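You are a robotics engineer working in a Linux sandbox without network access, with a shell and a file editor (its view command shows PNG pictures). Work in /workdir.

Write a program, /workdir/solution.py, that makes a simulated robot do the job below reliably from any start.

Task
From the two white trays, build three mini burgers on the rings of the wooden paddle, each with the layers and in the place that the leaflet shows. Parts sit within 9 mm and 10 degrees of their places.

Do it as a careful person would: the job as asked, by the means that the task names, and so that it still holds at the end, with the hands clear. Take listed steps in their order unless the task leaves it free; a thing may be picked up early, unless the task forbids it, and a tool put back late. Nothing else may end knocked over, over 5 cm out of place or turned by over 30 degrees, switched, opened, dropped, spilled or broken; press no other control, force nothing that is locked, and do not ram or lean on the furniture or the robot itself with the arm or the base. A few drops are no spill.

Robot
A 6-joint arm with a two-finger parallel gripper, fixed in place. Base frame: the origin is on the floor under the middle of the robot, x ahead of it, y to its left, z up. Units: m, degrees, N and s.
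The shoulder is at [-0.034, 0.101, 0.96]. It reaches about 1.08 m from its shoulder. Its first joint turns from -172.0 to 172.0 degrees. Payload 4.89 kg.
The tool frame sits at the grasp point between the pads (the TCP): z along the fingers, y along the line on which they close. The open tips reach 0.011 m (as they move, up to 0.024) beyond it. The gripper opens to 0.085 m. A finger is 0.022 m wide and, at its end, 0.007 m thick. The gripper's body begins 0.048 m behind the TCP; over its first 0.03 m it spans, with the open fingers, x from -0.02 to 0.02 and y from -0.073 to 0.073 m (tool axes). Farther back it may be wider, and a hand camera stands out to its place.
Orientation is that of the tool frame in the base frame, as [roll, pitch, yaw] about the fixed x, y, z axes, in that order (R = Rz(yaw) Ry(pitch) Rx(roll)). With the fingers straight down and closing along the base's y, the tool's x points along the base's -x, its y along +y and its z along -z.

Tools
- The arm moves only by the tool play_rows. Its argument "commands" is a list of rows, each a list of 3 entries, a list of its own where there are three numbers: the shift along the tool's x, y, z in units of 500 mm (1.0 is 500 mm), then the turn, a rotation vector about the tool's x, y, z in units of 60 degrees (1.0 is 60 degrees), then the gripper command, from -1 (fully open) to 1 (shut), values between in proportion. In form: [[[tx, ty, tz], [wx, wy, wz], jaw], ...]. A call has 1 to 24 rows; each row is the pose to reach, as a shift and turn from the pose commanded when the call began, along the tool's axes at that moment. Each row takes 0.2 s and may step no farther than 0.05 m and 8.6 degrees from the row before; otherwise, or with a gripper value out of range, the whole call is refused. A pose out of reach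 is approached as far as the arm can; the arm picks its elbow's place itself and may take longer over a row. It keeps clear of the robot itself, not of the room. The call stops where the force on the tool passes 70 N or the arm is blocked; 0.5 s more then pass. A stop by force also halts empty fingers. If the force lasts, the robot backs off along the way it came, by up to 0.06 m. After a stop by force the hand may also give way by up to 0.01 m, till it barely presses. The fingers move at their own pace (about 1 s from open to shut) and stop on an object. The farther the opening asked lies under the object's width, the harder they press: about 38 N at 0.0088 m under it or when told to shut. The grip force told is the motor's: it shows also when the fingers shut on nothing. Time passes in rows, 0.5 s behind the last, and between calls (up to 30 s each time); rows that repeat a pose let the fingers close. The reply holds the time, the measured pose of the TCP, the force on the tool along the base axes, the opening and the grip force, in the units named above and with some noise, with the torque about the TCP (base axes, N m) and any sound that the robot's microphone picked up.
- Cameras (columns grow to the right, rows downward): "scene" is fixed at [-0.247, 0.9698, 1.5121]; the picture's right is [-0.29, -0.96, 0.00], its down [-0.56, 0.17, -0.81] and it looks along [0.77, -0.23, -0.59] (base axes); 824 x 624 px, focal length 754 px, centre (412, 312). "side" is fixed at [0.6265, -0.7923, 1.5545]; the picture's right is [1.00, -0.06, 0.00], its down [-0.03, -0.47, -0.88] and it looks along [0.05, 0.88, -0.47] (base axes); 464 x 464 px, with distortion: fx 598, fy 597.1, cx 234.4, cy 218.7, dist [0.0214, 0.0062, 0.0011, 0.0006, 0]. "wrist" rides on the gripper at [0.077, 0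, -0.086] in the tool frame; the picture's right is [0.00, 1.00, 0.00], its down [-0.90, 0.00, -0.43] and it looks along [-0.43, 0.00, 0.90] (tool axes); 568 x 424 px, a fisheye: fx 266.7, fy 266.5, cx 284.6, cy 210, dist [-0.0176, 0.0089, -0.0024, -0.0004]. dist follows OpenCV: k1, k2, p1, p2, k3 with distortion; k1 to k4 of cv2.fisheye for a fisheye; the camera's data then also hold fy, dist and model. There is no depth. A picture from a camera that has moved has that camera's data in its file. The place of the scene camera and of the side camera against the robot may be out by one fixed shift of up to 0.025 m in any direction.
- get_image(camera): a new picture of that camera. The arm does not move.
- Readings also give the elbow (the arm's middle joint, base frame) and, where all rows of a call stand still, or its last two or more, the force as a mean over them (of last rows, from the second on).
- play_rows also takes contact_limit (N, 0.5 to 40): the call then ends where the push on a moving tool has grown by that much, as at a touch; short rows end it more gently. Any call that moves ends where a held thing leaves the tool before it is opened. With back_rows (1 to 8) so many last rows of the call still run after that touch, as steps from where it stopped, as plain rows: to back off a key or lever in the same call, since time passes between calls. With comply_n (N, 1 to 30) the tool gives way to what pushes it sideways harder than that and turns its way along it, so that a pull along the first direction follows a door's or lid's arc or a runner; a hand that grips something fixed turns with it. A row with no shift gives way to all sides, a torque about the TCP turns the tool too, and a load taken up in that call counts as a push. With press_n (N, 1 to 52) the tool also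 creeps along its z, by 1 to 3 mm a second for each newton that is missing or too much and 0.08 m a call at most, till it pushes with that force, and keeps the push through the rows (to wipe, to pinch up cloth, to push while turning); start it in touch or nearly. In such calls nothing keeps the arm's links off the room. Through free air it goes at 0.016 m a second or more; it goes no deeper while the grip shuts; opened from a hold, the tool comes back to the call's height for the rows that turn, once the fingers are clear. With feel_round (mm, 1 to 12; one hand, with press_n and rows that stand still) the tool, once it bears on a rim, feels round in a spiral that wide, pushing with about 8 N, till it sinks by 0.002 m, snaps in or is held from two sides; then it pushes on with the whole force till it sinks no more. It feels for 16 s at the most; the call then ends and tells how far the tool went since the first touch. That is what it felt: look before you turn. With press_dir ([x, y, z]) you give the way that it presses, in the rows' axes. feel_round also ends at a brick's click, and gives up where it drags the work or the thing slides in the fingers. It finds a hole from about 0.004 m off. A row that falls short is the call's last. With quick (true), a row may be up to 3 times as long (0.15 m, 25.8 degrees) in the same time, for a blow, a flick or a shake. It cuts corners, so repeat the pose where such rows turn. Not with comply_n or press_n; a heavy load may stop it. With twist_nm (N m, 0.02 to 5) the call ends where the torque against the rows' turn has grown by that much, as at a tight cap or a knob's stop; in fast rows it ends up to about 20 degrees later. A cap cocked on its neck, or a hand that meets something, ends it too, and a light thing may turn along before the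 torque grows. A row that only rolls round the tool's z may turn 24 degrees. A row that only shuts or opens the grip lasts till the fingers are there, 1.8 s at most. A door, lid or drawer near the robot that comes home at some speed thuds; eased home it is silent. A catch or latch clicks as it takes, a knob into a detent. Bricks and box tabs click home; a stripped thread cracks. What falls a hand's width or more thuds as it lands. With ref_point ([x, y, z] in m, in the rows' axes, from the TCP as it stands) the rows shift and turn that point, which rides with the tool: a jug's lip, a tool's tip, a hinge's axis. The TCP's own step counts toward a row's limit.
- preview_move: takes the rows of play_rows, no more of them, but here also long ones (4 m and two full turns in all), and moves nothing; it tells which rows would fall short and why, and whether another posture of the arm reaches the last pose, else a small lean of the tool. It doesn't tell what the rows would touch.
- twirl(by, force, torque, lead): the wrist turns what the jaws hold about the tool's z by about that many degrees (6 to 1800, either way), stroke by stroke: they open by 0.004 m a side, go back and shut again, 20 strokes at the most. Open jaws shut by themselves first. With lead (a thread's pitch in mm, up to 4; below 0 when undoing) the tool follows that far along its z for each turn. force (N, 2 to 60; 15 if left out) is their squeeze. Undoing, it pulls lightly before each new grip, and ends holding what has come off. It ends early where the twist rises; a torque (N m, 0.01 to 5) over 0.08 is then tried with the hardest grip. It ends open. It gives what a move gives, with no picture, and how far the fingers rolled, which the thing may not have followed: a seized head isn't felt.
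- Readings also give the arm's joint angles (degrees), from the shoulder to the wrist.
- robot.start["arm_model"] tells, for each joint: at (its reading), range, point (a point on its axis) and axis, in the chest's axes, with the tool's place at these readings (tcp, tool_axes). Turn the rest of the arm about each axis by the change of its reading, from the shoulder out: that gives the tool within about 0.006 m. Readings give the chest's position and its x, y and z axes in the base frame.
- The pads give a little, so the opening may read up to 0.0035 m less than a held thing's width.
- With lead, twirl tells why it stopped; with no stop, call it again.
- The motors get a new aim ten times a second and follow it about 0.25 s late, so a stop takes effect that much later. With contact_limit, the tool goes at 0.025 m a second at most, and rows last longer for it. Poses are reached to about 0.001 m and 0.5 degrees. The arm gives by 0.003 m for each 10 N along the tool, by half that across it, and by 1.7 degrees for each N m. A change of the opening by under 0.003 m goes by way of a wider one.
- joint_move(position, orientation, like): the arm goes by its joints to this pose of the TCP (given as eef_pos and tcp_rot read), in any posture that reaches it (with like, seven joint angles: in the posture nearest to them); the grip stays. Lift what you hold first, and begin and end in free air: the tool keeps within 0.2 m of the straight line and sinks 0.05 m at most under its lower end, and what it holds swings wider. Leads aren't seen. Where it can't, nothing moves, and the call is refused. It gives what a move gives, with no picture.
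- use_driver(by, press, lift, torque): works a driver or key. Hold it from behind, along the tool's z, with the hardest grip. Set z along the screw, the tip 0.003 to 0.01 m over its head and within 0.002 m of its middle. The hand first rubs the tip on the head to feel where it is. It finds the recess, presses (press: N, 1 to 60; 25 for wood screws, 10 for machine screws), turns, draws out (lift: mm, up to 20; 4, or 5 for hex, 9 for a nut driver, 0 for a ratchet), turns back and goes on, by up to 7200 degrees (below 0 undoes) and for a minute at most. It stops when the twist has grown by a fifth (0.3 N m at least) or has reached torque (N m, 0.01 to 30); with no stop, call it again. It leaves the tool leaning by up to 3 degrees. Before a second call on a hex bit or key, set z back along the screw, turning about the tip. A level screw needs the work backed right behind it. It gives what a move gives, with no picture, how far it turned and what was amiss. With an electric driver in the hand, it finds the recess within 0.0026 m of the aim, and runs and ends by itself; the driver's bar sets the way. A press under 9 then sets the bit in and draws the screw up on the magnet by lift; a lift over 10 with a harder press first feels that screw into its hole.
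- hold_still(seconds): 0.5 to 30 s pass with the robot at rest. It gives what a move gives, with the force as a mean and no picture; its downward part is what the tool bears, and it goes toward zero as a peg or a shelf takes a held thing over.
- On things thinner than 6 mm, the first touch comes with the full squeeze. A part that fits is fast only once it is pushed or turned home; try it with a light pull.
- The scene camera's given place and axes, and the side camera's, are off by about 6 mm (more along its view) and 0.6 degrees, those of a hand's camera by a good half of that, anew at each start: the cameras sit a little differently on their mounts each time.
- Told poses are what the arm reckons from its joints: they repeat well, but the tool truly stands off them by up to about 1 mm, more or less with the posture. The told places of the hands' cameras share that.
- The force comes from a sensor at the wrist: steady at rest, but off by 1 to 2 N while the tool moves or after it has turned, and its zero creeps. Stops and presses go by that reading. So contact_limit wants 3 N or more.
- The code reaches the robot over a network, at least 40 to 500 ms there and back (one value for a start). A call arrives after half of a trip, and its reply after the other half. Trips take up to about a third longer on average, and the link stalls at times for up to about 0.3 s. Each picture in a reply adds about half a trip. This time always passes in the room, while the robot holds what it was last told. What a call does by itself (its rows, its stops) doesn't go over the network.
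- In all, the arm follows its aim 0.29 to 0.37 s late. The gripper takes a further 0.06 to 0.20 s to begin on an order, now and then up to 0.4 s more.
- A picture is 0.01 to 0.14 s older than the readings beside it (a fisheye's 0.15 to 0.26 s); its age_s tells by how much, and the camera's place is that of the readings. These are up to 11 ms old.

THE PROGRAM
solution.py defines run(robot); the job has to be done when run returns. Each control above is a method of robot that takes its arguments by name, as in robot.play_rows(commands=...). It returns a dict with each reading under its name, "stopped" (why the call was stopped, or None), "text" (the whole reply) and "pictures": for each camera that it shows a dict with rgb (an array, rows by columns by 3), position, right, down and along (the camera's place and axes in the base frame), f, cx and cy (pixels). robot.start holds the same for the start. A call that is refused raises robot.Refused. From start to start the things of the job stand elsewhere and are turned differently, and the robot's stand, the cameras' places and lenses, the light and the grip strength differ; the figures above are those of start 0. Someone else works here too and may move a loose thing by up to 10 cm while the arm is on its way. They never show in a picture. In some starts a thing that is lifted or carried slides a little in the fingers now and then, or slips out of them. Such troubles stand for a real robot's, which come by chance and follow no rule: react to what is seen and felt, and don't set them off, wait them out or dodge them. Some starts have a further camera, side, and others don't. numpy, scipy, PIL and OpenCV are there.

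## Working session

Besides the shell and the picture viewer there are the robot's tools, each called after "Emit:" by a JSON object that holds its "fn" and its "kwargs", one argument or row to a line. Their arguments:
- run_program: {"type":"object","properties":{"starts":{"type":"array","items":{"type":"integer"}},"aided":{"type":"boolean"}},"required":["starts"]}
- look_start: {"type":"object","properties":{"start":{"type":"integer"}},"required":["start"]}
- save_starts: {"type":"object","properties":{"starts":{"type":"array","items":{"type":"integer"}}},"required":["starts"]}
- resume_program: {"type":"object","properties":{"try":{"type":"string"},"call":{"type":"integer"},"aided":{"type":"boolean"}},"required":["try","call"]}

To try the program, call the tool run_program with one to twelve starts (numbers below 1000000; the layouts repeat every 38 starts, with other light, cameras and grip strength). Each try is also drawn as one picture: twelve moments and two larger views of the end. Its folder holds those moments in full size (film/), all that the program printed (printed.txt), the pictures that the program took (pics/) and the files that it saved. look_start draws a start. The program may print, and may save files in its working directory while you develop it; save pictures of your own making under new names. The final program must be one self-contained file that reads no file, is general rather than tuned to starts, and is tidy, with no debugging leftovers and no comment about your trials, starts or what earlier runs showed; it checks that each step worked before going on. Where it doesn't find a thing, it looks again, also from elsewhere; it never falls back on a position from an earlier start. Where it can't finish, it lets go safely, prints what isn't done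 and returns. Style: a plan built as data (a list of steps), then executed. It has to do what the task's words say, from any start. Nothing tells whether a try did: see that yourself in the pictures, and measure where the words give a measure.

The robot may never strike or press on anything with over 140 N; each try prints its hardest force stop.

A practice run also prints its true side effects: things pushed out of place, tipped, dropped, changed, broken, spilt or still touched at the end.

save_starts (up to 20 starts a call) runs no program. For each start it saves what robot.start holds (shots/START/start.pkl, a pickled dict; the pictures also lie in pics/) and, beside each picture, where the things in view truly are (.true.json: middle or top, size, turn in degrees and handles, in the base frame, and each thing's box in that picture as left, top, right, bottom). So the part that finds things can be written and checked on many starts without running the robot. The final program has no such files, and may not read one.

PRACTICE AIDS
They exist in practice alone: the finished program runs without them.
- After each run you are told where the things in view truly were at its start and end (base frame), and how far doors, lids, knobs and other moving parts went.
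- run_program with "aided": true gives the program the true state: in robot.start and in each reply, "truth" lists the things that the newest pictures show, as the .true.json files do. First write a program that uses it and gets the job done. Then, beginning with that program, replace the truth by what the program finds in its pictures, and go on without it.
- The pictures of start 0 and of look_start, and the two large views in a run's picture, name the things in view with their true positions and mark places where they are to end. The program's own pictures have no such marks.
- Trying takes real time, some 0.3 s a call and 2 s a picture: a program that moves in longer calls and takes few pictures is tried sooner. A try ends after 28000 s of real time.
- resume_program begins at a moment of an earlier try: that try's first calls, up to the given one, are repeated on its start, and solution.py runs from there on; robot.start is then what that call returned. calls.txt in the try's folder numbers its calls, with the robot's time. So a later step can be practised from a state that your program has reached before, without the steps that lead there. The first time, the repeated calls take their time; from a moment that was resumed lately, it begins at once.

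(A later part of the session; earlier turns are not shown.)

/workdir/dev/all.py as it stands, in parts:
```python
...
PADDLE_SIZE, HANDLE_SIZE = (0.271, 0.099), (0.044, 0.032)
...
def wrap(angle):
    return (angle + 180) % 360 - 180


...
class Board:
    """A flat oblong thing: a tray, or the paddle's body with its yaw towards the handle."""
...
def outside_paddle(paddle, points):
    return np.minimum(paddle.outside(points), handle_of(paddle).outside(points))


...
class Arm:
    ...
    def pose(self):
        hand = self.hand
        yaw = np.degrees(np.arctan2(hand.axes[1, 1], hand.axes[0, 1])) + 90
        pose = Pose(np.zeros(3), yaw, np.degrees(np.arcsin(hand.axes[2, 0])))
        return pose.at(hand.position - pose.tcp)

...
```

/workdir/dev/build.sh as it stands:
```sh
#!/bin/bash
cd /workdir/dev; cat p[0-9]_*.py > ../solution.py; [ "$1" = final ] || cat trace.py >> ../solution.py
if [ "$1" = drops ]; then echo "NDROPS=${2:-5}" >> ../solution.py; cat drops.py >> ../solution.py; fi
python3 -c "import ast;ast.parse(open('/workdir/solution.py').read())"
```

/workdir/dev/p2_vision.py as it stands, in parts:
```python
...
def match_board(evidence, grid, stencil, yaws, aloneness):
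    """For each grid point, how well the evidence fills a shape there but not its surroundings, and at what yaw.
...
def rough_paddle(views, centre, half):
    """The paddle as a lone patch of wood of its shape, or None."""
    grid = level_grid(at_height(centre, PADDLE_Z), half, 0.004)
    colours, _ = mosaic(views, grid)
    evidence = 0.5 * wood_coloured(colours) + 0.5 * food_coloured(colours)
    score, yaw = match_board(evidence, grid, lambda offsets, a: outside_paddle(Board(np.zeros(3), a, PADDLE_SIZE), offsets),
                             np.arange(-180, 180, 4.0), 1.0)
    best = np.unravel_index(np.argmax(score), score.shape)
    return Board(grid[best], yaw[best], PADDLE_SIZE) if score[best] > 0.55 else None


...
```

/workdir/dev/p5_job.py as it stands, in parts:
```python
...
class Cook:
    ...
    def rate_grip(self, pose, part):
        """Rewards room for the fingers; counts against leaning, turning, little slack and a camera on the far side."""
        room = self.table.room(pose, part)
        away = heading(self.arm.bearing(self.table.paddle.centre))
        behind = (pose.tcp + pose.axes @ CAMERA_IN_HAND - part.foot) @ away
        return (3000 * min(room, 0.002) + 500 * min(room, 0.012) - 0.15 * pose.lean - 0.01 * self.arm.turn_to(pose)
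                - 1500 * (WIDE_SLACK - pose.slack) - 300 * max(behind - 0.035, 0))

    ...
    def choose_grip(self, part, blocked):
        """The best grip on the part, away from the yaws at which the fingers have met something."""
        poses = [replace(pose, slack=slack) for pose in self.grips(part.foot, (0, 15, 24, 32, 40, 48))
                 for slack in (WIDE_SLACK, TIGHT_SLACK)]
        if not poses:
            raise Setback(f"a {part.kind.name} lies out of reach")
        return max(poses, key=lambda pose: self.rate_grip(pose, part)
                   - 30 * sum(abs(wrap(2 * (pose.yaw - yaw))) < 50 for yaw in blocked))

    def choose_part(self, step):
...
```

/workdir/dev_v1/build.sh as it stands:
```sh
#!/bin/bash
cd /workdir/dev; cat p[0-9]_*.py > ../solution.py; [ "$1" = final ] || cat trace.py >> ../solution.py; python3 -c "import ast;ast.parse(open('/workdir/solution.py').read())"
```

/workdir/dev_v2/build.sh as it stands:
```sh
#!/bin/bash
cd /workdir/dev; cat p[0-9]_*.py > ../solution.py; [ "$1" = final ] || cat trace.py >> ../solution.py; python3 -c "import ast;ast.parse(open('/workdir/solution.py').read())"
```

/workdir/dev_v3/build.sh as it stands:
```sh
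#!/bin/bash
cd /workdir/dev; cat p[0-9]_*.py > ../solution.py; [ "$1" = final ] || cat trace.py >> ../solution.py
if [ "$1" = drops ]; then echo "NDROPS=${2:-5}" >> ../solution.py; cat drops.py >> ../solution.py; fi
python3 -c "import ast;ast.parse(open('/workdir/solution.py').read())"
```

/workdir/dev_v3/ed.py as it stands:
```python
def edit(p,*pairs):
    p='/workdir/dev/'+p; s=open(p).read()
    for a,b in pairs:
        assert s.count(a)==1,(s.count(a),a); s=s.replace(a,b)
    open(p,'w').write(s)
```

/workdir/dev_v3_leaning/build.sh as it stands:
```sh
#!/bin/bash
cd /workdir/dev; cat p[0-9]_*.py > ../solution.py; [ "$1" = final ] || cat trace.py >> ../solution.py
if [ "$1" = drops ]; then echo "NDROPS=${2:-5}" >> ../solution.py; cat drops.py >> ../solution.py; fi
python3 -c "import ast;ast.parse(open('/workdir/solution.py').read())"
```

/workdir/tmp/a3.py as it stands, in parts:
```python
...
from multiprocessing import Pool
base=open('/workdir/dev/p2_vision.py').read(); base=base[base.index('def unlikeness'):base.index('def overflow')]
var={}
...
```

View /workdir/tmp/m1.png

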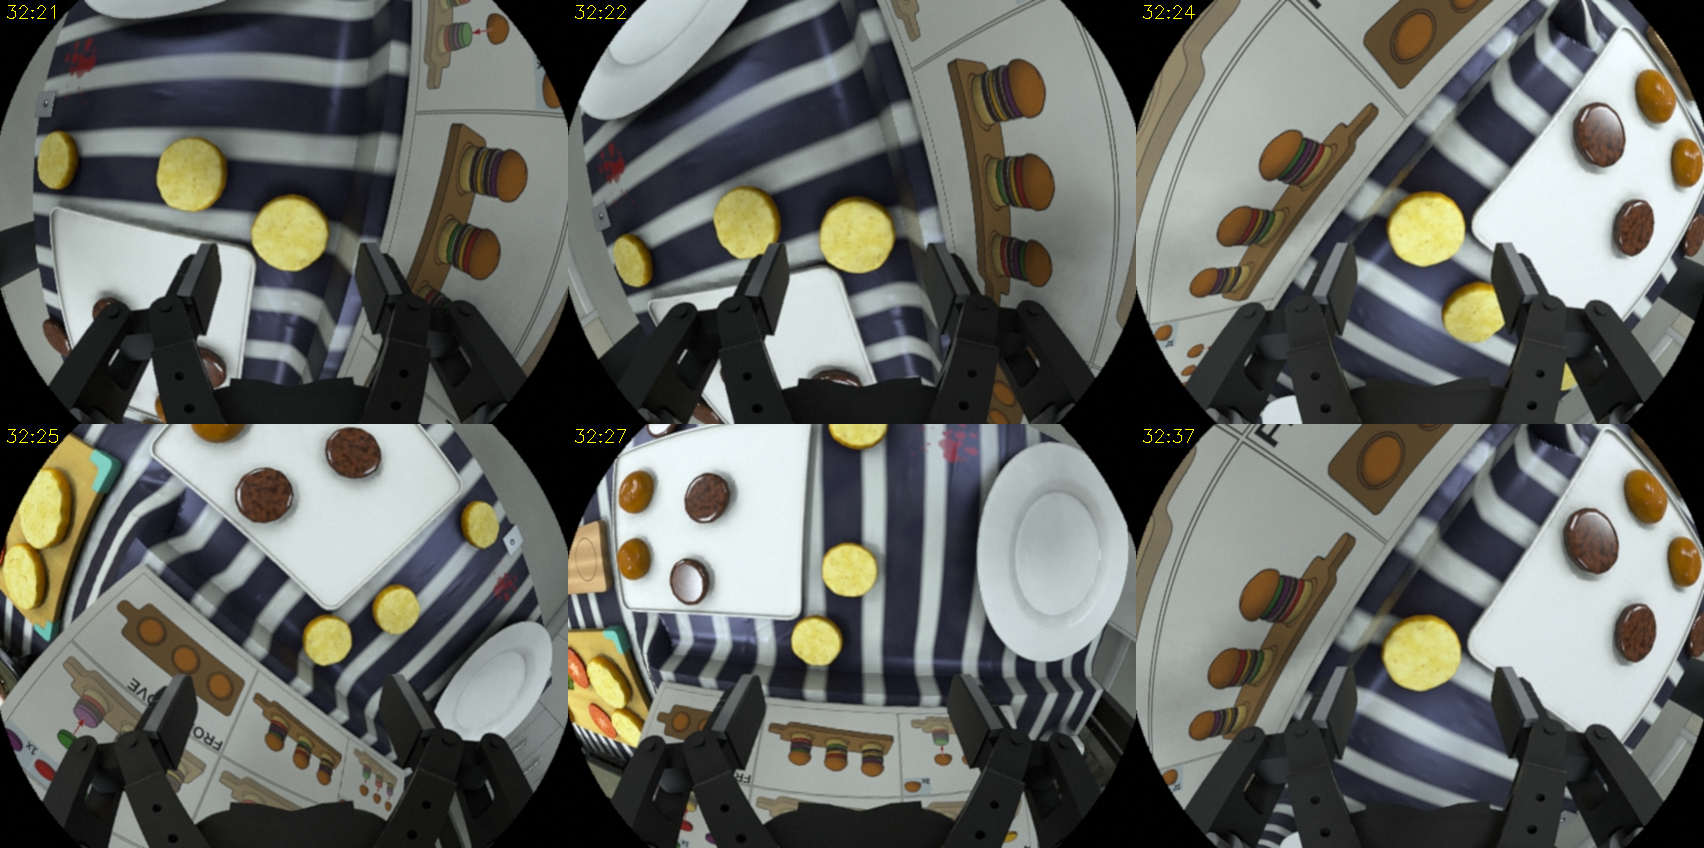

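```bash
cd /workdir/dev && sed -n 369,373p p2_vision.py && python3 - <<'E'
from ed import edit
edit('p5_job.py',
('''        """The best grip on the part, away from the yaws at which the fingers have met something."""
''','''        """The best grip on the part, if possible across the ways in which the fingers have met something."""
        def likeness(pose, yaw):
            turn = abs(wrap(2 * (pose.yaw - yaw))) / 2
            return 20 * (turn < 25) + 12 * (1 - turn / 90)

'''),
('''        return max(poses, key=lambda pose: self.rate_grip(pose, part)
                   - 30 * sum(abs(wrap(2 * (pose.yaw - yaw))) < 50 for yaw in blocked))
''','''        return max(poses, key=lambda pose: self.rate_grip(pose, part) - sum(likeness(pose, yaw) for yaw in blocked))
'''))
edit('p2_vision.py',
('''    score, yaw = match_board(evidence, grid, lambda offsets, a: outside_paddle(Board(np.zeros(3), a, PADDLE_SIZE), offsets),
''','''    score, yaw = match_board(evidence, grid,
                             lambda offsets, a: outside_paddle(Board(np.zeros(3), a, PADDLE_SIZE), offsets),
'''))
E
./build.sh; cd ..; grep -h "feel_down" runs/01[12]*/trace.txt | awk '{for(i=1;i<=NF;i++) if($i ~ /^dz=/){split($i,a,"="); if(a[2]>2.4||a[2]<-2.4) print}}' | cut -c1-140; python3 tmp/gaps.py 'runs/012*' | tail -12 | cut -c1-200
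```

```text
    colours, _ = mosaic(views, grid)
    evidence = 0.5 * wood_coloured(colours) + 0.5 * food_coloured(colours)
    score, yaw = match_board(evidence, grid, lambda offsets, a: outside_paddle(Board(np.zeros(3), a, PADDLE_SIZE), offsets),
                             np.arange(-180, 180, 4.0), 1.0)
    best = np.unravel_index(np.argmax(score), score.shape)
 208.6   feel_down [, P([0.7818, 0.5176, 0.803],225,0), 0.008] -> True dz=4.7 dxy=0.7 gap=0.0563 F=[0.1, 0.6, 1.6]
 464.4   feel_down [, P([0.9012, 0.2276, 0.8056],135,0), 0.01547] -> True dz=-7.0 dxy=0.3 gap=0.0599 F=[-0.1, -0.1, 0.2]
 530.0   feel_down [, P([0.503, 0.7024, 0.8736],130,0), 0.006] -> True dz=3.2 dxy=0.3 gap=0.0521 F=[0.4, -0.3, 2.4]
 448.5   feel_down [, P([0.617, 0.3773, 0.798],135,0), 0.008] -> True dz=9.5 dxy=0.2 gap=0.0605 F=[0.3, 0.2, 1.9]
 561.4   feel_down [, P([0.4769, 0.5976, 0.8736],-45,0), 0.006] -> True dz=6.0 dxy=0.4 gap=0.0516 F=[0.8, 1.2, 0.7]
 588.7   feel_down [, P([0.6176, 0.6206, 0.8706],-45,0), 0.006] -> True dz=6.4 dxy=0.6 gap=0.0511 F=[0.7, 0.6, 1.9]
 592.2   feel_down [, P([0.6151, 0.6231, 0.8706],-45,0), 0.006] -> True dz=6.5 dxy=0.4 gap=0.0511 F=[0.3, 0.2, 1.2]
  83.2   feel_down [, P([0.3713, 0.8546, 0.8076],145,15), 0.016] -> True dz=37.4 dxy=0.4 gap=0.0645 F=[0.0, 0.3, 0.4]
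  89.2   feel_down [, P([0.372, 0.8547, 0.8076],120,15), 0.016] -> True dz=35.1 dxy=0.4 gap=0.064 F=[-1.1, -0.6, 0.5]
  95.4   feel_down [, P([0.3726, 0.8547, 0.8076],95,15), 0.016] -> True dz=32.1 dxy=0.4 gap=0.0645 F=[-1.1, -0.3, 1.6]
 111.7   feel_down [, P([0.3751, 0.8531, 0.8076],355,15), 0.016] -> True dz=33.0 dxy=0.3 gap=0.0645 F=[-0.2, -0.2, 1.0]
 194.0   feel_down [, P([0.3736, 0.8527, 0.8046],355,15), 0.01553] -> True dz=35.2 dxy=0.6 gap=0.0645 F=[-0.3, -1.1, 1.5]
 216.7   feel_down [, P([0.6785, 0.4122, 0.8166],-44,24), 0.006] -> True dz=6.7 dxy=0.5 gap=0.0544 F=[-0.3, -0.3, 0.3]
 137.4   feel_down [, P([0.3107, 0.8914, 0.7972],135,15), 0.008] -> True dz=5.9 dxy=0.0 gap=0.064 F=[-0.7, -0.3, 1.1]
  83.7   feel_down [, P([0.5583, 0.6204, 0.8166],136,0), 0.006] -> True dz=18.6 dxy=0.6 gap=0.0476 F=[0.4, -0.7, -0.3]
 221.1   feel_down [, P([0.6208, 0.5694, 0.8166],138,0), 0.006] -> True dz=4.5 dxy=0.7 gap=0.0528 F=[0.7, 0.1, 0.9]
 444.9   feel_down [, P([1.0389, 0.2369, 0.8079],345,32), 0.016] -> True dz=-9.7 dxy=0.7 gap=0.0608 F=[0.1, 0.3, 0.9]
 221.0   feel_down [, P([0.6116, 0.4145, 0.8166],132,0), 0.006] -> True dz=2.6 dxy=0.6 gap=0.054 F=[0.5, -0.2, 0.3]
bun bottom 44 min [(47.6, 0, 12.3, 0.1, '012_start37'), (48.0, 24, 21.6, 0.1, '012_start52')] med 53.2 max [(54.1, 24, 19.1, 16.9, '012_start55'), (54.1, 24, 21.6, 13.5, '012_start54'), (54.4, 24, 61.
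patty 49 min [(47.3, 0, 31.0, 0.2, '012_start32'), (52.8, 0, 20.0, 15.8, '012_start53')] med 53.6 max [(54.1, 0, 30.3, 20.0, '012_start53'), (54.1, 15, 13.0, 32.6, '012_start37'), (54.1, 24, 12.0, 19.
cucumber 24 min [(45.2, 0, 9.7, 18.5, '012_start56'), (45.2, 0, 10.9, 15.5, '012_start53')] med 45.6 max [(46.1, 0, 2.3, 26.2, '012_start57'), (46.1, 0, 15.3, 25.0, '012_start57'), (46.1, 0, 75.0, 17.
tomato 25 min [(45.6, 0, 9.1, 0.5, '012_start52'), (50.7, 0, 20.0, 14.8, '012_start31')] med 51.3 max [(51.9, 0, 8.1, 25.2, '012_start57'), (51.9, 0, 27.0, 20.3, '012_start33'), (52.0, 24, 18.6, 32.6,
cheese 28 min [(45.2, 0, 35.0, 0.0, '012_start56'), (45.2, 15, 27.4, 0.1, '012_start31')] med 51.6 max [(52.0, 0, 15.1, 18.2, '012_start34'), (52.0, 0, 19.3, 13.6, '012_start54'), (52.1, 0, 13.2, 22.1
onion 23 min [(49.2, 32, 2.4, 14.9, '012_start34'), (49.3, 0, 19.4, 21.1, '012_start57')] med 49.6 max [(49.9, 15, 44.6, 19.9, '012_start53'), (50.0, 0, 17.3, 22.5, '012_start32'), (50.0, 0, 24.7, 21.
bun top 37 min [(47.3, 0, 29.4, 0.2, '012_start53'), (51.9, 0, 11.0, 17.2, '012_start57')] med 53.1 max [(54.0, 0, 11.0, 22.7, '012_start32'), (54.0, 0, 14.8, 21.9, '012_start32'), (54.0, 0, 38.9, 24.
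[(1.6, 'bun top', 0, '012_start52'), (1.6, 'bun top', 0, '012_start53'), (1.7, 'bun top', 0, '012_start34'), (2.3, 'cucumber', 0, '012_start57'), (2.4, 'onion', 32, '012_start34'), (2.5, 'bun bottom',
```

```bash
cd /workdir && dev/build.sh final && cp -r dev dev_v4 && cp solution.py solution_v4_final.py && wc -l solution.py && tail -c 300 solution.py | cat -A | tail -4 && grep -n "open(\|pickle\|truth\|trace\|TODO\|imwrite" solution.py; awk 'length>120' solution.py | wc -l; python3 - <<'E'
import re
s=open('/workdir/solution.py').read()
print(len(re.findall(r'\n\n\n\n',s)), len(re.findall(r' +\n',s)))
E
grep -n "#" solution.py
```

```text
1301 solution.py
    cook.execute(plan)$
    cook.attempt(cook.withdraw)$
    left = cook.open_steps(plan)$
    print("Not done: " + "; ".join(map(str, left)) + "." if left else "All three burgers are built.")$
0
0 0
17:# ---------------------------------------------------------------------------------- the things
19:# Steps 2 to 7 of the leaflet; in each, the rings from the paddle's blunt end to its handle.
152:# -------------------------------------------------------------------------------------- seeing
577:# -------------------------------------------------------------------------------------- moving
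754:# ------------------------------------------------------------------------------------- the job
757:HOVER = 0.06            # fingertips over a part's foot while it is looked at
758:SQUEEZE = 0.0065        # the opening asked for, under the part's width
759:TIP_CLEARANCE = 0.001   # between the shut fingertips and what the part lies on
760:AIM = 0.0035            # a part farther off its ring than this is centred before it is let go
761:LIMIT = 0.005           # a part that ends farther off its ring than this is laid again
807:        self.glimpsed = []  # parts that only the newest close picture shows: kept clear of, but not used
909:    # Looking
1075:    # Handling
1237:    # The plan
```

Emit:
{"fn": "run_program", "kwargs": {
  "starts": [70,1017,2203,3391,4780,5126,6655,7342,8809,9473,10238,11564]
}}

```text
start 70: the program ran to its end; ended at 729 s after 318 calls; force stops 0; side effects: none; picture: runs/013_start70/film.png
truly, at the start (base frame, m): serving paddle middle [0.631, 0.458, 0.808], turned -44.0 degrees; mini bun bottom middle [0.197, 0.713, 0.808], turned 152.0 degrees; fried mini patty middle [0.327, 0.53, 0.806], turned -75.0 degrees; cheese round middle [0.834, 0.174, 0.808], turned 52.0 degrees; fried mini patty middle [0.354, 0.66, 0.81], turned -83.0 degrees; onion slice middle [0.92, 0.078, 0.804], turned -152.0 degrees; mini bun top middle [0.472, 0.445, 0.812], turned -95.0 degrees; mini bun bottom middle [0.298, 0.819, 0.808], turned -17.0 degrees; cucumber slice middle [0.601, 0.342, 0.804], turned -128.0 degrees; fried mini patty middle [0.436, 0.705, 0.81], turned -76.0 degrees; cheese round middle [0.875, 0.267, 0.808], turned -76.0 degrees; small tomato slice middle [0.72, 0.232, 0.808], turned -45.0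 degrees; mini bun top middle [0.413, 0.569, 0.816], turned 40.0 degrees; mini bun bottom middle [0.374, 0.853, 0.811], turned 133.0 degrees; small tomato slice middle [1.01, 0.162, 0.804], turned 43.0 degrees; fried mini patty middle [1.034, 0.077, 0.806], turned 143.0 degrees
truly, at the end (base frame, m): serving paddle middle [0.631, 0.458, 0.808], turned -44.0 degrees; mini bun bottom middle [0.681, 0.411, 0.824], turned 153.0 degrees; fried mini patty middle [0.614, 0.474, 0.847], turned -160.0 degrees; cheese round middle [0.616, 0.474, 0.857], turned 54.0 degrees; fried mini patty middle [0.681, 0.412, 0.847], turned -81.0 degrees; onion slice middle [0.55, 0.537, 0.868], turned -150.0 degrees; mini bun top middle [0.616, 0.473, 0.882], turned -93.0 degrees; mini bun bottom middle [0.617, 0.473, 0.824], turned -14.0 degrees; cucumber slice middle [0.617, 0.473, 0.836], turned -127.0 degrees; fried mini patty middle [0.552, 0.534, 0.838], turned 0.0 degrees; cheese round middle [0.549, 0.537, 0.848], turned -154.0 degrees; small tomato slice middle [0.681, 0.411, 0.836], turned -56.0 degrees; mini bun top middle [0.682, 0.41, 0.883], turned 41.0 degrees; mini bun bottom middle [0.551, 0.536, 0.824], turned 50.0 degrees; small tomato slice middle [0.615, 0.474, 0.865], turned 34.0 degrees; fried mini patty middle [0.552, 0.535, 0.858], turned -121.0 degrees
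The fingers shut to 46 mm at the tomato.
Setback: the tomato is not where it was.
All three burgers are built.

start 1017: the program ran to its end; ended at 561 s after 285 calls; force stops 0; side effects: none; picture: runs/013_start1017/film.png
truly, at the start (base frame, m): serving paddle middle [0.617, 0.588, 0.808], turned -47.0 degrees; mini bun bottom middle [0.246, 0.776, 0.812], turned -45.0 degrees; fried mini patty middle [0.411, 0.549, 0.806], turned 30.0 degrees; cheese round middle [0.706, 0.222, 0.804], turned 37.0 degrees; fried mini patty middle [0.354, 0.764, 0.81], turned 143.0 degrees; onion slice middle [0.805, 0.218, 0.808], turned 49.0 degrees; mini bun top middle [0.383, 0.679, 0.816], turned 55.0 degrees; mini bun bottom middle [0.293, 0.824, 0.812], turned 96.0 degrees; cucumber slice middle [0.602, 0.332, 0.804], turned 133.0 degrees; fried mini patty middle [0.328, 0.963, 0.807], turned -20.0 degrees; cheese round middle [0.986, 0.213, 0.804], turned 110.0 degrees; small tomato slice middle [0.557, 0.389, 0.804], turned 67.0 degrees; mini bun top middle [0.519, 0.468, 0.812], turned 152.0 degrees; mini bun bottom middle [0.228, 0.887, 0.808], turned -131.0 degrees; small tomato slice middle [0.653, 0.273, 0.804], turned 40.0 degrees; fried mini patty middle [0.808, 0.349, 0.81], turned -165.0 degrees
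truly, at the end (base frame, m): serving paddle middle [0.617, 0.588, 0.808], turned -47.0 degrees; mini bun bottom middle [0.601, 0.606, 0.824], turned -106.0 degrees; fried mini patty middle [0.541, 0.67, 0.838], turned 29.0 degrees; cheese round middle [0.542, 0.669, 0.848], turned 125.0 degrees; fried mini patty middle [0.602, 0.605, 0.847], turned 142.0 degrees; onion slice middle [0.541, 0.67, 0.868], turned -8.0 degrees; mini bun top middle [0.663, 0.539, 0.883], turned 54.0 degrees; mini bun bottom middle [0.539, 0.672, 0.824], turned 50.0 degrees; cucumber slice middle [0.603, 0.604, 0.836], turned 92.0 degrees; fried mini patty middle [0.541, 0.67, 0.858], turned 24.0 degrees; cheese round middle [0.603, 0.603, 0.857], turned 174.0 degrees; small tomato slice middle [0.663, 0.539, 0.836], turned 65.0 degrees; mini bun top middle [0.602, 0.606, 0.882], turned 151.0 degrees; mini bun bottom middle [0.663, 0.54, 0.824], turned -133.0 degrees; small tomato slice middle [0.603, 0.604, 0.865], turned -47.0 degrees; fried mini patty middle [0.664, 0.539, 0.847], turned -168.0 degrees
All three burgers are built.

start 2203: the program ran to its end; ended at 546 s after 278 calls; force stops 0; side effects: none; picture: runs/013_start2203/film.png
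truly, at the start (base frame, m): serving paddle middle [0.639, 0.543, 0.808], turned -44.0 degrees; mini bun bottom middle [0.281, 0.741, 0.812], turned -45.0 degrees; fried mini patty middle [0.342, 0.681, 0.81], turned 2.0 degrees; cheese round middle [0.78, 0.243, 0.808], turned 2.0 degrees; fried mini patty middle [0.389, 0.728, 0.81], turned 143.0 degrees; onion slice middle [0.84, 0.182, 0.808], turned 49.0 degrees; mini bun top middle [0.402, 0.621, 0.816], turned 49.0 degrees; mini bun bottom middle [0.267, 0.859, 0.808], turned 80.0 degrees; cucumber slice middle [0.9, 0.218, 0.808], turned 141.0 degrees; fried mini patty middle [0.34, 0.917, 0.806], turned 70.0 degrees; cheese round middle [0.914, 0.314, 0.808], turned 55.0 degrees; small tomato slice middle [0.839, 0.386, 0.808], turned -125.0 degrees; mini bun top middle [0.487, 0.53, 0.812], turned 26.0 degrees; mini bun bottom middle [0.358, 0.827, 0.812], turned 42.0 degrees; small tomato slice middle [1.008, 0.203, 0.804], turned -56.0 degrees; fried mini patty middle [0.827, 0.29, 0.81], turned 143.0 degrees
truly, at the end (base frame, m): serving paddle middle [0.639, 0.543, 0.808], turned -44.0 degrees; mini bun bottom middle [0.621, 0.558, 0.824], turned -99.0 degrees; fried mini patty middle [0.623, 0.558, 0.847], turned -72.0 degrees; cheese round middle [0.558, 0.62, 0.848], turned -72.0 degrees; fried mini patty middle [0.557, 0.62, 0.838], turned 83.0 degrees; onion slice middle [0.559, 0.621, 0.868], turned -6.0 degrees; mini bun top middle [0.621, 0.559, 0.882], turned -5.0 degrees; mini bun bottom middle [0.687, 0.498, 0.824], turned 80.0 degrees; cucumber slice middle [0.622, 0.557, 0.836], turned 148.0 degrees; fried mini patty middle [0.557, 0.62, 0.858], turned 106.0 degrees; cheese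 round middle [0.622, 0.558, 0.857], turned 147.0 degrees; small tomato slice middle [0.688, 0.494, 0.836], turned 146.0 degrees; mini bun top middle [0.557, 0.621, 0.885], turned 27.0 degrees; mini bun bottom middle [0.556, 0.621, 0.824], turned 37.0 degrees; small tomato slice middle [0.623, 0.558, 0.865], turned 26.0 degrees; fried mini patty middle [0.686, 0.495, 0.847], turned 144.0 degrees
All three burgers are built.

start 3391: the program ran to its end; ended at 573 s after 283 calls; force stops 0; side effects: none; picture: runs/013_start3391/film.png
truly, at the start (base frame, m): serving paddle middle [0.639, 0.618, 0.808], turned -45.0 degrees; mini bun bottom middle [0.197, 0.853, 0.808], turned 46.0 degrees; fried mini patty middle [0.341, 0.752, 0.81], turned 2.0 degrees; cheese round middle [0.78, 0.314, 0.808], turned 2.0 degrees; fried mini patty middle [0.389, 0.799, 0.81], turned 143.0 degrees; onion slice middle [0.952, 0.186, 0.804], turned 113.0 degrees; mini bun top middle [0.479, 0.611, 0.812], turned -141.0 degrees; mini bun bottom middle [0.23, 0.767, 0.808], turned 176.0 degrees; cucumber slice middle [0.537, 0.555, 0.804], turned -66.0 degrees; fried mini patty middle [0.286, 0.948, 0.806], turned 130.0 degrees; cheese round middle [0.875, 0.408, 0.808], turned -76.0 degrees; small tomato slice middle [0.72, 0.374, 0.808], turned -45.0 degrees; mini bun top middle [0.418, 0.701, 0.816], turned 150.0 degrees; mini bun bottom middle [0.376, 0.907, 0.812], turned -123.0 degrees; small tomato slice middle [0.887, 0.301, 0.808], turned -170.0 degrees; fried mini patty middle [0.608, 0.505, 0.806], turned 33.0 degrees
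truly, at the end (base frame, m): serving paddle middle [0.639, 0.618, 0.808], turned -45.0 degrees; mini bun bottom middle [0.686, 0.569, 0.824], turned 45.0 degrees; fried mini patty middle [0.687, 0.569, 0.847], turned -69.0 degrees; cheese round middle [0.624, 0.632, 0.857], turned -74.0 degrees; fried mini patty middle [0.623, 0.634, 0.847], turned 92.0 degrees; onion slice middle [0.561, 0.697, 0.868], turned 163.0 degrees; mini bun top middle [0.624, 0.633, 0.882], turned -142.0 degrees; mini bun bottom middle [0.623, 0.634, 0.824], turned -100.0 degrees; cucumber slice middle [0.624, 0.633, 0.836], turned -66.0 degrees; fried mini patty middle [0.56, 0.698, 0.858], turned 149.0 degrees; cheese round middle [0.561, 0.698, 0.848], turned 8.0 degrees; small tomato slice middle [0.686, 0.569, 0.836], turned 10.0 degrees; mini bun top middle [0.686, 0.568, 0.883], turned 149.0 degrees; mini bun bottom middle [0.56, 0.697, 0.824], turned 167.0 degrees; small tomato slice middle [0.624, 0.633, 0.865], turned -170.0 degrees; fried mini patty middle [0.562, 0.698, 0.838], turned 31.0 degrees
All three burgers are built.

start 4780: the program ran to its end; ended at 592 s after 301 calls; force stops 0; side effects: none; picture: runs/013_start4780/film.png
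truly, at the start (base frame, m): serving paddle middle [0.603, 0.579, 0.808], turned -46.0 degrees; mini bun bottom middle [0.158, 0.821, 0.808], turned 118.0 degrees; fried mini patty middle [0.262, 0.786, 0.81], turned -159.0 degrees; cheese round middle [1.02, 0.204, 0.804], turned 121.0 degrees; fried mini patty middle [0.354, 0.764, 0.81], turned 143.0 degrees; onion slice middle [0.835, 0.112, 0.804], turned 60.0 degrees; mini bun top middle [0.272, 0.646, 0.812], turned 109.0 degrees; mini bun bottom middle [0.436, 0.584, 0.808], turned 95.0 degrees; cucumber slice middle [0.647, 0.281, 0.804], turned -154.0 degrees; fried mini patty middle [0.401, 0.811, 0.81], turned -76.0 degrees; cheese round middle [0.747, 0.399, 0.808], turned -138.0 degrees; small tomato slice middle [0.576, 0.419, 0.804], turned -129.0 degrees; mini bun top middle [0.414, 0.704, 0.816], turned -170.0 degrees; mini bun bottom middle [0.305, 0.948, 0.808], turned -129.0 degrees; small tomato slice middle [0.852, 0.265, 0.808], turned -170.0 degrees; fried mini patty middle [0.732, 0.308, 0.81], turned 36.0 degrees
truly, at the end (base frame, m): serving paddle middle [0.603, 0.579, 0.808], turned -46.0 degrees; mini bun bottom middle [0.648, 0.53, 0.824], turned 118.0 degrees; fried mini patty middle [0.525, 0.66, 0.858], turned -160.0 degrees; cheese round middle [0.588, 0.594, 0.857], turned -150.0 degrees; fried mini patty middle [0.586, 0.595, 0.847], turned 142.0 degrees; onion slice middle [0.525, 0.66, 0.868], turned 58.0 degrees; mini bun top middle [0.649, 0.529, 0.883], turned -178.0 degrees; mini bun bottom middle [0.524, 0.66, 0.824], turned 92.0 degrees; cucumber slice middle [0.588, 0.593, 0.836], turned 120.0 degrees; fried mini patty middle [0.525, 0.66, 0.838], turned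 -153.0 degrees; cheese round middle [0.526, 0.659, 0.848], turned -146.0 degrees; small tomato slice middle [0.65, 0.528, 0.836], turned -127.0 degrees; mini bun top middle [0.588, 0.593, 0.882], turned -161.0 degrees; mini bun bottom middle [0.588, 0.594, 0.824], turned -105.0 degrees; small tomato slice middle [0.588, 0.592, 0.865], turned 153.0 degrees; fried mini patty middle [0.65, 0.528, 0.847], turned -16.0 degrees
Setback: the bun bottom is not where it was.
All three burgers are built.

start 5126: the program ran to its end; ended at 562 s after 277 calls; force stops 0; side effects: none; picture: runs/013_start5126/film.png
truly, at the start (base frame, m): serving paddle middle [0.615, 0.509, 0.808], turned -42.0 degrees; mini bun bottom middle [0.246, 0.706, 0.812], turned -45.0 degrees; fried mini patty middle [0.306, 0.646, 0.81], turned 2.0 degrees; cheese round middle [0.711, 0.291, 0.808], turned 83.0 degrees; fried mini patty middle [0.354, 0.693, 0.81], turned 143.0 degrees; onion slice middle [0.798, 0.133, 0.808], turned 50.0 degrees; mini bun top middle [0.366, 0.585, 0.816], turned 49.0 degrees; mini bun bottom middle [0.312, 0.892, 0.808], turned 53.0 degrees; cucumber slice middle [0.545, 0.384, 0.804], turned -138.0 degrees; fried mini patty middle [0.401, 0.74, 0.81], turned -76.0 degrees; cheese round middle [0.829, 0.289, 0.808], turned -75.0 degrees; small tomato slice middle [0.621, 0.338, 0.804], turned -30.0 degrees; mini bun top middle [0.502, 0.461, 0.812], turned 6.0 degrees; mini bun bottom middle [0.341, 0.8, 0.812], turned -123.0 degrees; small tomato slice middle [0.844, 0.182, 0.808], turned -169.0 degrees; fried mini patty middle [0.783, 0.24, 0.81], turned 144.0 degrees
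truly, at the end (base frame, m): serving paddle middle [0.615, 0.509, 0.808], turned -42.0 degrees; mini bun bottom middle [0.596, 0.525, 0.824], turned -97.0 degrees; fried mini patty middle [0.531, 0.584, 0.858], turned -71.0 degrees; cheese round middle [0.531, 0.584, 0.848], turned 81.0 degrees; fried mini patty middle [0.598, 0.524, 0.847], turned 96.0 degrees; onion slice middle [0.532, 0.583, 0.868], turned -7.0 degrees; mini bun top middle [0.665, 0.464, 0.883], turned -2.0 degrees; mini bun bottom middle [0.663, 0.464, 0.824], turned 101.0 degrees; cucumber slice middle [0.599, 0.525, 0.836], turned -140.0 degrees; fried mini patty middle [0.532, 0.583, 0.838], turned -148.0 degrees; cheese round middle [0.599, 0.522, 0.857], turned -146.0 degrees; small tomato slice middle [0.665, 0.463, 0.836], turned -32.0 degrees; mini bun top middle [0.597, 0.524, 0.882], turned 14.0 degrees; mini bun bottom middle [0.531, 0.584, 0.824], turned 180.0 degrees; small tomato slice middle [0.598, 0.524, 0.865], turned -170.0 degrees; fried mini patty middle [0.666, 0.463, 0.847], turned 98.0 degrees
All three burgers are built.

start 6655: the program ran to its end; ended at 650 s after 287 calls; force stops 0; side effects: none; picture: runs/013_start6655/film.png
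truly, at the start (base frame, m): serving paddle middle [0.558, 0.536, 0.808], turned -37.0 degrees; mini bun bottom middle [0.174, 0.751, 0.812], turned -46.0 degrees; fried mini patty middle [0.291, 0.934, 0.809], turned -144.0 degrees; cheese round middle [0.699, 0.248, 0.808], turned 141.0 degrees; fried mini patty middle [0.281, 0.735, 0.81], turned 142.0 degrees; onion slice middle [0.779, 0.176, 0.808], turned 48.0 degrees; mini bun top middle [0.349, 0.529, 0.812], turned -168.0 degrees; mini bun bottom middle [0.222, 0.797, 0.812], turned 95.0 degrees; cucumber slice middle [0.441, 0.471, 0.804], turned -116.0 degrees; fried mini patty middle [0.329, 0.782, 0.81], turned -77.0 degrees; cheese round middle [0.773, 0.33, 0.808], turned -172.0 degrees; small tomato slice middle [0.55, 0.366, 0.804], turned 4.0 degrees; mini bun top middle [0.339, 0.674, 0.816], turned -171.0 degrees; mini bun bottom middle [0.271, 0.843, 0.812], turned -124.0 degrees; small tomato slice middle [0.944, 0.214, 0.804], turned 175.0 degrees; fried mini patty middle [0.88, 0.095, 0.806], turned 61.0 degrees
truly, at the end (base frame, m): serving paddle middle [0.558, 0.536, 0.808], turned -37.0 degrees; mini bun bottom middle [0.612, 0.497, 0.824], turned -94.0 degrees; fried mini patty middle [0.468, 0.605, 0.858], turned 158.0 degrees; cheese round middle [0.542, 0.55, 0.857], turned -131.0 degrees; fried mini patty middle [0.541, 0.551, 0.847], turned 139.0 degrees; onion slice middle [0.468, 0.605, 0.868], turned 90.0 degrees; mini bun top middle [0.47, 0.605, 0.885], turned -171.0 degrees; mini bun bottom middle [0.54, 0.552, 0.824], turned 63.0 degrees; cucumber slice middle [0.54, 0.551, 0.836], turned -117.0 degrees; fried mini patty middle [0.468, 0.606, 0.838], turned -145.0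 degrees; cheese round middle [0.47, 0.605, 0.848], turned -174.0 degrees; small tomato slice middle [0.613, 0.496, 0.836], turned 2.0 degrees; mini bun top middle [0.614, 0.496, 0.883], turned -174.0 degrees; mini bun bottom middle [0.468, 0.605, 0.824], turned -177.0 degrees; small tomato slice middle [0.542, 0.55, 0.865], turned 178.0 degrees; fried mini patty middle [0.613, 0.495, 0.847], turned 59.0 degrees
All three burgers are built.

start 7342: the program ran to its end; ended at 680 s after 343 calls; force stops 0; side effects: none; picture: runs/013_start7342/film.png
truly, at the start (base frame, m): serving paddle middle [0.673, 0.572, 0.808], turned -44.0 degrees; mini bun bottom middle [0.317, 0.776, 0.812], turned -45.0 degrees; fried mini patty middle [0.415, 0.708, 0.81], turned -43.0 degrees; cheese round middle [1.039, 0.205, 0.804], turned -65.0 degrees; fried mini patty middle [0.235, 0.828, 0.806], turned 110.0 degrees; onion slice middle [0.875, 0.218, 0.808], turned 49.0 degrees; mini bun top middle [0.469, 0.56, 0.812], turned 38.0 degrees; mini bun bottom middle [0.315, 0.899, 0.808], turned 120.0 degrees; cucumber slice middle [0.759, 0.339, 0.808], turned -171.0 degrees; fried mini patty middle [0.472, 0.811, 0.81], turned -76.0 degrees; cheese round middle [0.873, 0.347, 0.808], turned -68.0 degrees; small tomato slice middle [0.996, 0.112, 0.804], turned 26.0 degrees; mini bun top middle [0.544, 0.503, 0.812], turned 148.0 degrees; mini bun bottom middle [0.412, 0.871, 0.812], turned -123.0 degrees; small tomato slice middle [0.923, 0.265, 0.808], turned -170.0 degrees; fried mini patty middle [0.662, 0.371, 0.806], turned -2.0 degrees
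truly, at the end (base frame, m): serving paddle middle [0.673, 0.572, 0.808], turned -44.0 degrees; mini bun bottom middle [0.657, 0.587, 0.824], turned 8.0 degrees; fried mini patty middle [0.59, 0.65, 0.838], turned -42.0 degrees; cheese round middle [0.657, 0.586, 0.857], turned -83.0 degrees; fried mini patty middle [0.591, 0.649, 0.858], turned 111.0 degrees; onion slice middle [0.722, 0.525, 0.857], turned -39.0 degrees; mini bun top middle [0.723, 0.525, 0.883], turned 40.0 degrees; mini bun bottom middle [0.721, 0.526, 0.824], turned 126.0 degrees; cucumber slice middle [0.657, 0.586, 0.836], turned 155.0 degrees; fried mini patty middle [0.722, 0.525, 0.847], turned -154.0 degrees; cheese round middle [0.592, 0.648, 0.848], turned -67.0 degrees; small tomato slice middle [0.656, 0.587, 0.865], turned 22.0 degrees; mini bun top middle [0.657, 0.586, 0.882], turned 150.0 degrees; mini bun bottom middle [0.59, 0.65, 0.824], turned -66.0 degrees; small tomato slice middle [0.722, 0.525, 0.836], turned -123.0 degrees; fried mini patty middle [0.656, 0.587, 0.847], turned -1.0 degrees
All three burgers are built.

start 8809: the program ran to its end; ended at 653 s after 293 calls; force stops 0; side effects: none; picture: runs/013_start8809/film.png
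truly, at the start (base frame, m): serving paddle middle [0.633, 0.606, 0.808], turned -45.0 degrees; mini bun bottom middle [0.281, 0.812, 0.812], turned -45.0 degrees; fried mini patty middle [0.291, 0.707, 0.806], turned -142.0 degrees; cheese round middle [0.864, 0.397, 0.808], turned -157.0 degrees; fried mini patty middle [0.389, 0.799, 0.81], turned 143.0 degrees; onion slice middle [0.849, 0.167, 0.804], turned -150.0 degrees; mini bun top middle [0.478, 0.592, 0.812], turned 149.0 degrees; mini bun bottom middle [0.242, 0.905, 0.808], turned -156.0 degrees; cucumber slice middle [0.776, 0.371, 0.808], turned 63.0 degrees; fried mini patty middle [0.436, 0.846, 0.81], turned -76.0 degrees; cheese round middle [0.984, 0.234, 0.804], turned 139.0 degrees; small tomato slice middle [0.54, 0.532, 0.804], turned 56.0 degrees; mini bun top middle [0.449, 0.739, 0.816], turned -170.0 degrees; mini bun bottom middle [0.315, 0.975, 0.808], turned 37.0 degrees; small tomato slice middle [0.858, 0.272, 0.808], turned 77.0 degrees; fried mini patty middle [0.656, 0.419, 0.806], turned -54.0 degrees
truly, at the end (base frame, m): serving paddle middle [0.633, 0.606, 0.808], turned -45.0 degrees; mini bun bottom middle [0.553, 0.683, 0.824], turned -94.0 degrees; fried mini patty middle [0.552, 0.683, 0.858], turned -56.0 degrees; cheese round middle [0.554, 0.683, 0.848], turned 159.0 degrees; fried mini patty middle [0.553, 0.683, 0.838], turned 94.0 degrees; onion slice middle [0.553, 0.683, 0.868], turned -129.0 degrees; mini bun top middle [0.614, 0.623, 0.882], turned 151.0 degrees; mini bun bottom middle [0.682, 0.559, 0.824], turned -144.0 degrees; cucumber slice middle [0.618, 0.621, 0.836], turned 64.0 degrees; fried mini patty middle [0.683, 0.558, 0.847], turned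 -155.0 degrees; cheese round middle [0.617, 0.62, 0.857], turned 110.0 degrees; small tomato slice middle [0.682, 0.559, 0.836], turned 57.0 degrees; mini bun top middle [0.553, 0.683, 0.885], turned -134.0 degrees; mini bun bottom middle [0.618, 0.621, 0.824], turned 61.0 degrees; small tomato slice middle [0.617, 0.621, 0.865], turned 79.0 degrees; fried mini patty middle [0.618, 0.621, 0.847], turned -53.0 degrees
All three burgers are built.

start 9473: the program ran to its end; ended at 558 s after 281 calls; force stops 0; side effects: none; picture: runs/013_start9473/film.png
truly, at the start (base frame, m): serving paddle middle [0.594, 0.566, 0.808], turned -45.0 degrees; mini bun bottom middle [0.254, 0.805, 0.812], turned -164.0 degrees; fried mini patty middle [0.306, 0.716, 0.81], turned 2.0 degrees; cheese round middle [0.516, 0.456, 0.804], turned 134.0 degrees; fried mini patty middle [0.354, 0.764, 0.81], turned 143.0 degrees; onion slice middle [0.805, 0.218, 0.808], turned 49.0 degrees; mini bun top middle [0.366, 0.656, 0.816], turned 49.0 degrees; mini bun bottom middle [0.174, 0.839, 0.808], turned 38.0 degrees; cucumber slice middle [0.768, 0.443, 0.808], turned -18.0 degrees; fried mini patty middle [0.343, 0.866, 0.81], turned -126.0 degrees; cheese round middle [0.96, 0.169, 0.804], turned 105.0 degrees; small tomato slice middle [0.612, 0.381, 0.804], turned -143.0 degrees; mini bun top middle [0.431, 0.7, 0.816], turned -67.0 degrees; mini bun bottom middle [0.277, 0.912, 0.808], turned 145.0 degrees; small tomato slice middle [0.852, 0.265, 0.808], turned -170.0 degrees; fried mini patty middle [0.792, 0.325, 0.81], turned 143.0 degrees
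truly, at the end (base frame, m): serving paddle middle [0.594, 0.566, 0.808], turned -45.0 degrees; mini bun bottom middle [0.516, 0.646, 0.824], turned -165.0 degrees; fried mini patty middle [0.579, 0.583, 0.847], turned -74.0 degrees; cheese round middle [0.516, 0.645, 0.848], turned 134.0 degrees; fried mini patty middle [0.515, 0.646, 0.838], turned 93.0 degrees; onion slice middle [0.643, 0.518, 0.857], turned -41.0 degrees; mini bun top middle [0.644, 0.517, 0.883], turned 104.0 degrees; mini bun bottom middle [0.641, 0.518, 0.824], turned 37.0 degrees; cucumber slice middle [0.58, 0.581, 0.836], turned -19.0 degrees; fried mini patty middle [0.516, 0.646, 0.858], turned 163.0 degrees; cheese round middle [0.579, 0.582, 0.857], turned 104.0 degrees; small tomato slice middle [0.642, 0.517, 0.836], turned -143.0 degrees; mini bun top middle [0.516, 0.647, 0.885], turned -61.0 degrees; mini bun bottom middle [0.579, 0.582, 0.824], turned 154.0 degrees; small tomato slice middle [0.581, 0.582, 0.865], turned -170.0 degrees; fried mini patty middle [0.642, 0.518, 0.847], turned 142.0 degrees
All three burgers are built.

start 10238: the program ran to its end; ended at 591 s after 299 calls; force stops 0; side effects: none; picture: runs/013_start10238/film.png
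truly, at the start (base frame, m): serving paddle middle [0.523, 0.566, 0.808], turned -45.0 degrees; mini bun bottom middle [0.175, 0.776, 0.812], turned -45.0 degrees; fried mini patty middle [0.187, 0.671, 0.806], turned 75.0 degrees; cheese round middle [0.674, 0.278, 0.808], turned 2.0 degrees; fried mini patty middle [0.283, 0.764, 0.81], turned 143.0 degrees; onion slice middle [0.734, 0.218, 0.808], turned 49.0 degrees; mini bun top middle [0.419, 0.515, 0.812], turned -34.0 degrees; mini bun bottom middle [0.099, 0.832, 0.808], turned -105.0 degrees; cucumber slice middle [0.465, 0.449, 0.804], turned 130.0 degrees; fried mini patty middle [0.33, 0.811, 0.81], turned -76.0 degrees; cheese round middle [0.768, 0.373, 0.808], turned -76.0 degrees; small tomato slice middle [0.614, 0.338, 0.808], turned -45.0 degrees; mini bun top middle [0.314, 0.665, 0.816], turned -24.0 degrees; mini bun bottom middle [0.245, 0.953, 0.808], turned 121.0 degrees; small tomato slice middle [0.781, 0.265, 0.808], turned -170.0 degrees; fried mini patty middle [0.721, 0.326, 0.81], turned 143.0 degrees
truly, at the end (base frame, m): serving paddle middle [0.523, 0.566, 0.808], turned -45.0 degrees; mini bun bottom middle [0.444, 0.645, 0.824], turned -100.0 degrees; fried mini patty middle [0.444, 0.646, 0.858], turned -10.0 degrees; cheese round middle [0.509, 0.581, 0.857], turned -73.0 degrees; fried mini patty middle [0.444, 0.646, 0.838], turned 93.0 degrees; onion slice middle [0.444, 0.646, 0.868], turned -11.0 degrees; mini bun top middle [0.507, 0.583, 0.882], turned -54.0 degrees; mini bun bottom middle [0.57, 0.52, 0.824], turned -104.0 degrees; cucumber slice middle [0.508, 0.581, 0.836], turned 130.0 degrees; fried mini patty middle [0.508, 0.582, 0.847], turned -150.0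 degrees; cheese round middle [0.445, 0.645, 0.848], turned -147.0 degrees; small tomato slice middle [0.572, 0.518, 0.836], turned -100.0 degrees; mini bun top middle [0.572, 0.518, 0.883], turned -24.0 degrees; mini bun bottom middle [0.508, 0.582, 0.824], turned 136.0 degrees; small tomato slice middle [0.508, 0.581, 0.865], turned -170.0 degrees; fried mini patty middle [0.571, 0.519, 0.847], turned 93.0 degrees
Setback: the move ended early (stopped in row 5: the held thing left the tool; the commanded pose is now the measured one).
All three burgers are built.

start 11564: the program ran to its end; ended at 588 s after 307 calls; force stops 0; side effects: none; picture: runs/013_start11564/film.png
truly, at the start (base frame, m): serving paddle middle [0.594, 0.495, 0.808], turned -45.0 degrees; mini bun bottom middle [0.246, 0.706, 0.812], turned -45.0 degrees; fried mini patty middle [0.306, 0.646, 0.81], turned 2.0 degrees; cheese round middle [0.675, 0.262, 0.808], turned 5.0 degrees; fried mini patty middle [0.354, 0.693, 0.81], turned 143.0 degrees; onion slice middle [0.93, 0.059, 0.804], turned -178.0 degrees; mini bun top middle [0.366, 0.585, 0.816], turned 49.0 degrees; mini bun bottom middle [0.349, 0.806, 0.812], turned -141.0 degrees; cucumber slice middle [0.55, 0.379, 0.804], turned -9.0 degrees; fried mini patty middle [0.401, 0.74, 0.81], turned -76.0 degrees; cheese round middle [0.839, 0.302, 0.808], turned -76.0 degrees; small tomato slice middle [0.599, 0.31, 0.804], turned -48.0 degrees; mini bun top middle [0.493, 0.444, 0.812], turned 76.0 degrees; mini bun bottom middle [0.173, 0.767, 0.808], turned 92.0 degrees; small tomato slice middle [0.841, 0.174, 0.808], turned -155.0 degrees; fried mini patty middle [0.765, 0.222, 0.81],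 turned 175.0 degrees
truly, at the end (base frame, m): serving paddle middle [0.594, 0.495, 0.808], turned -45.0 degrees; mini bun bottom middle [0.58, 0.511, 0.824], turned -51.0 degrees; fried mini patty middle [0.516, 0.575, 0.858], turned 72.0 degrees; cheese round middle [0.517, 0.575, 0.848], turned 94.0 degrees; fried mini patty middle [0.516, 0.576, 0.838], turned -168.0 degrees; onion slice middle [0.516, 0.576, 0.868], turned -173.0 degrees; mini bun top middle [0.578, 0.511, 0.882], turned -6.0 degrees; mini bun bottom middle [0.516, 0.574, 0.824], turned -52.0 degrees; cucumber slice middle [0.579, 0.511, 0.836], turned -10.0 degrees; fried mini patty middle [0.579, 0.512, 0.847], turned -1.0 degrees; cheese round middle [0.58, 0.511, 0.857], turned -6.0 degrees; small tomato slice middle [0.643, 0.447, 0.836], turned -49.0 degrees; mini bun top middle [0.642, 0.447, 0.883], turned 36.0 degrees; mini bun bottom middle [0.643, 0.448, 0.824], turned 92.0 degrees; small tomato slice middle [0.579, 0.511, 0.865], turned -156.0 degrees; fried mini patty middle [0.643, 0.447, 0.847], turned 175.0 degrees
Setback: the bun bottom is not where it was.
Setback: the move ended early (stopped in row 9: the held thing left the tool; the commanded pose is now the measured one).
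All three burgers are built.
```

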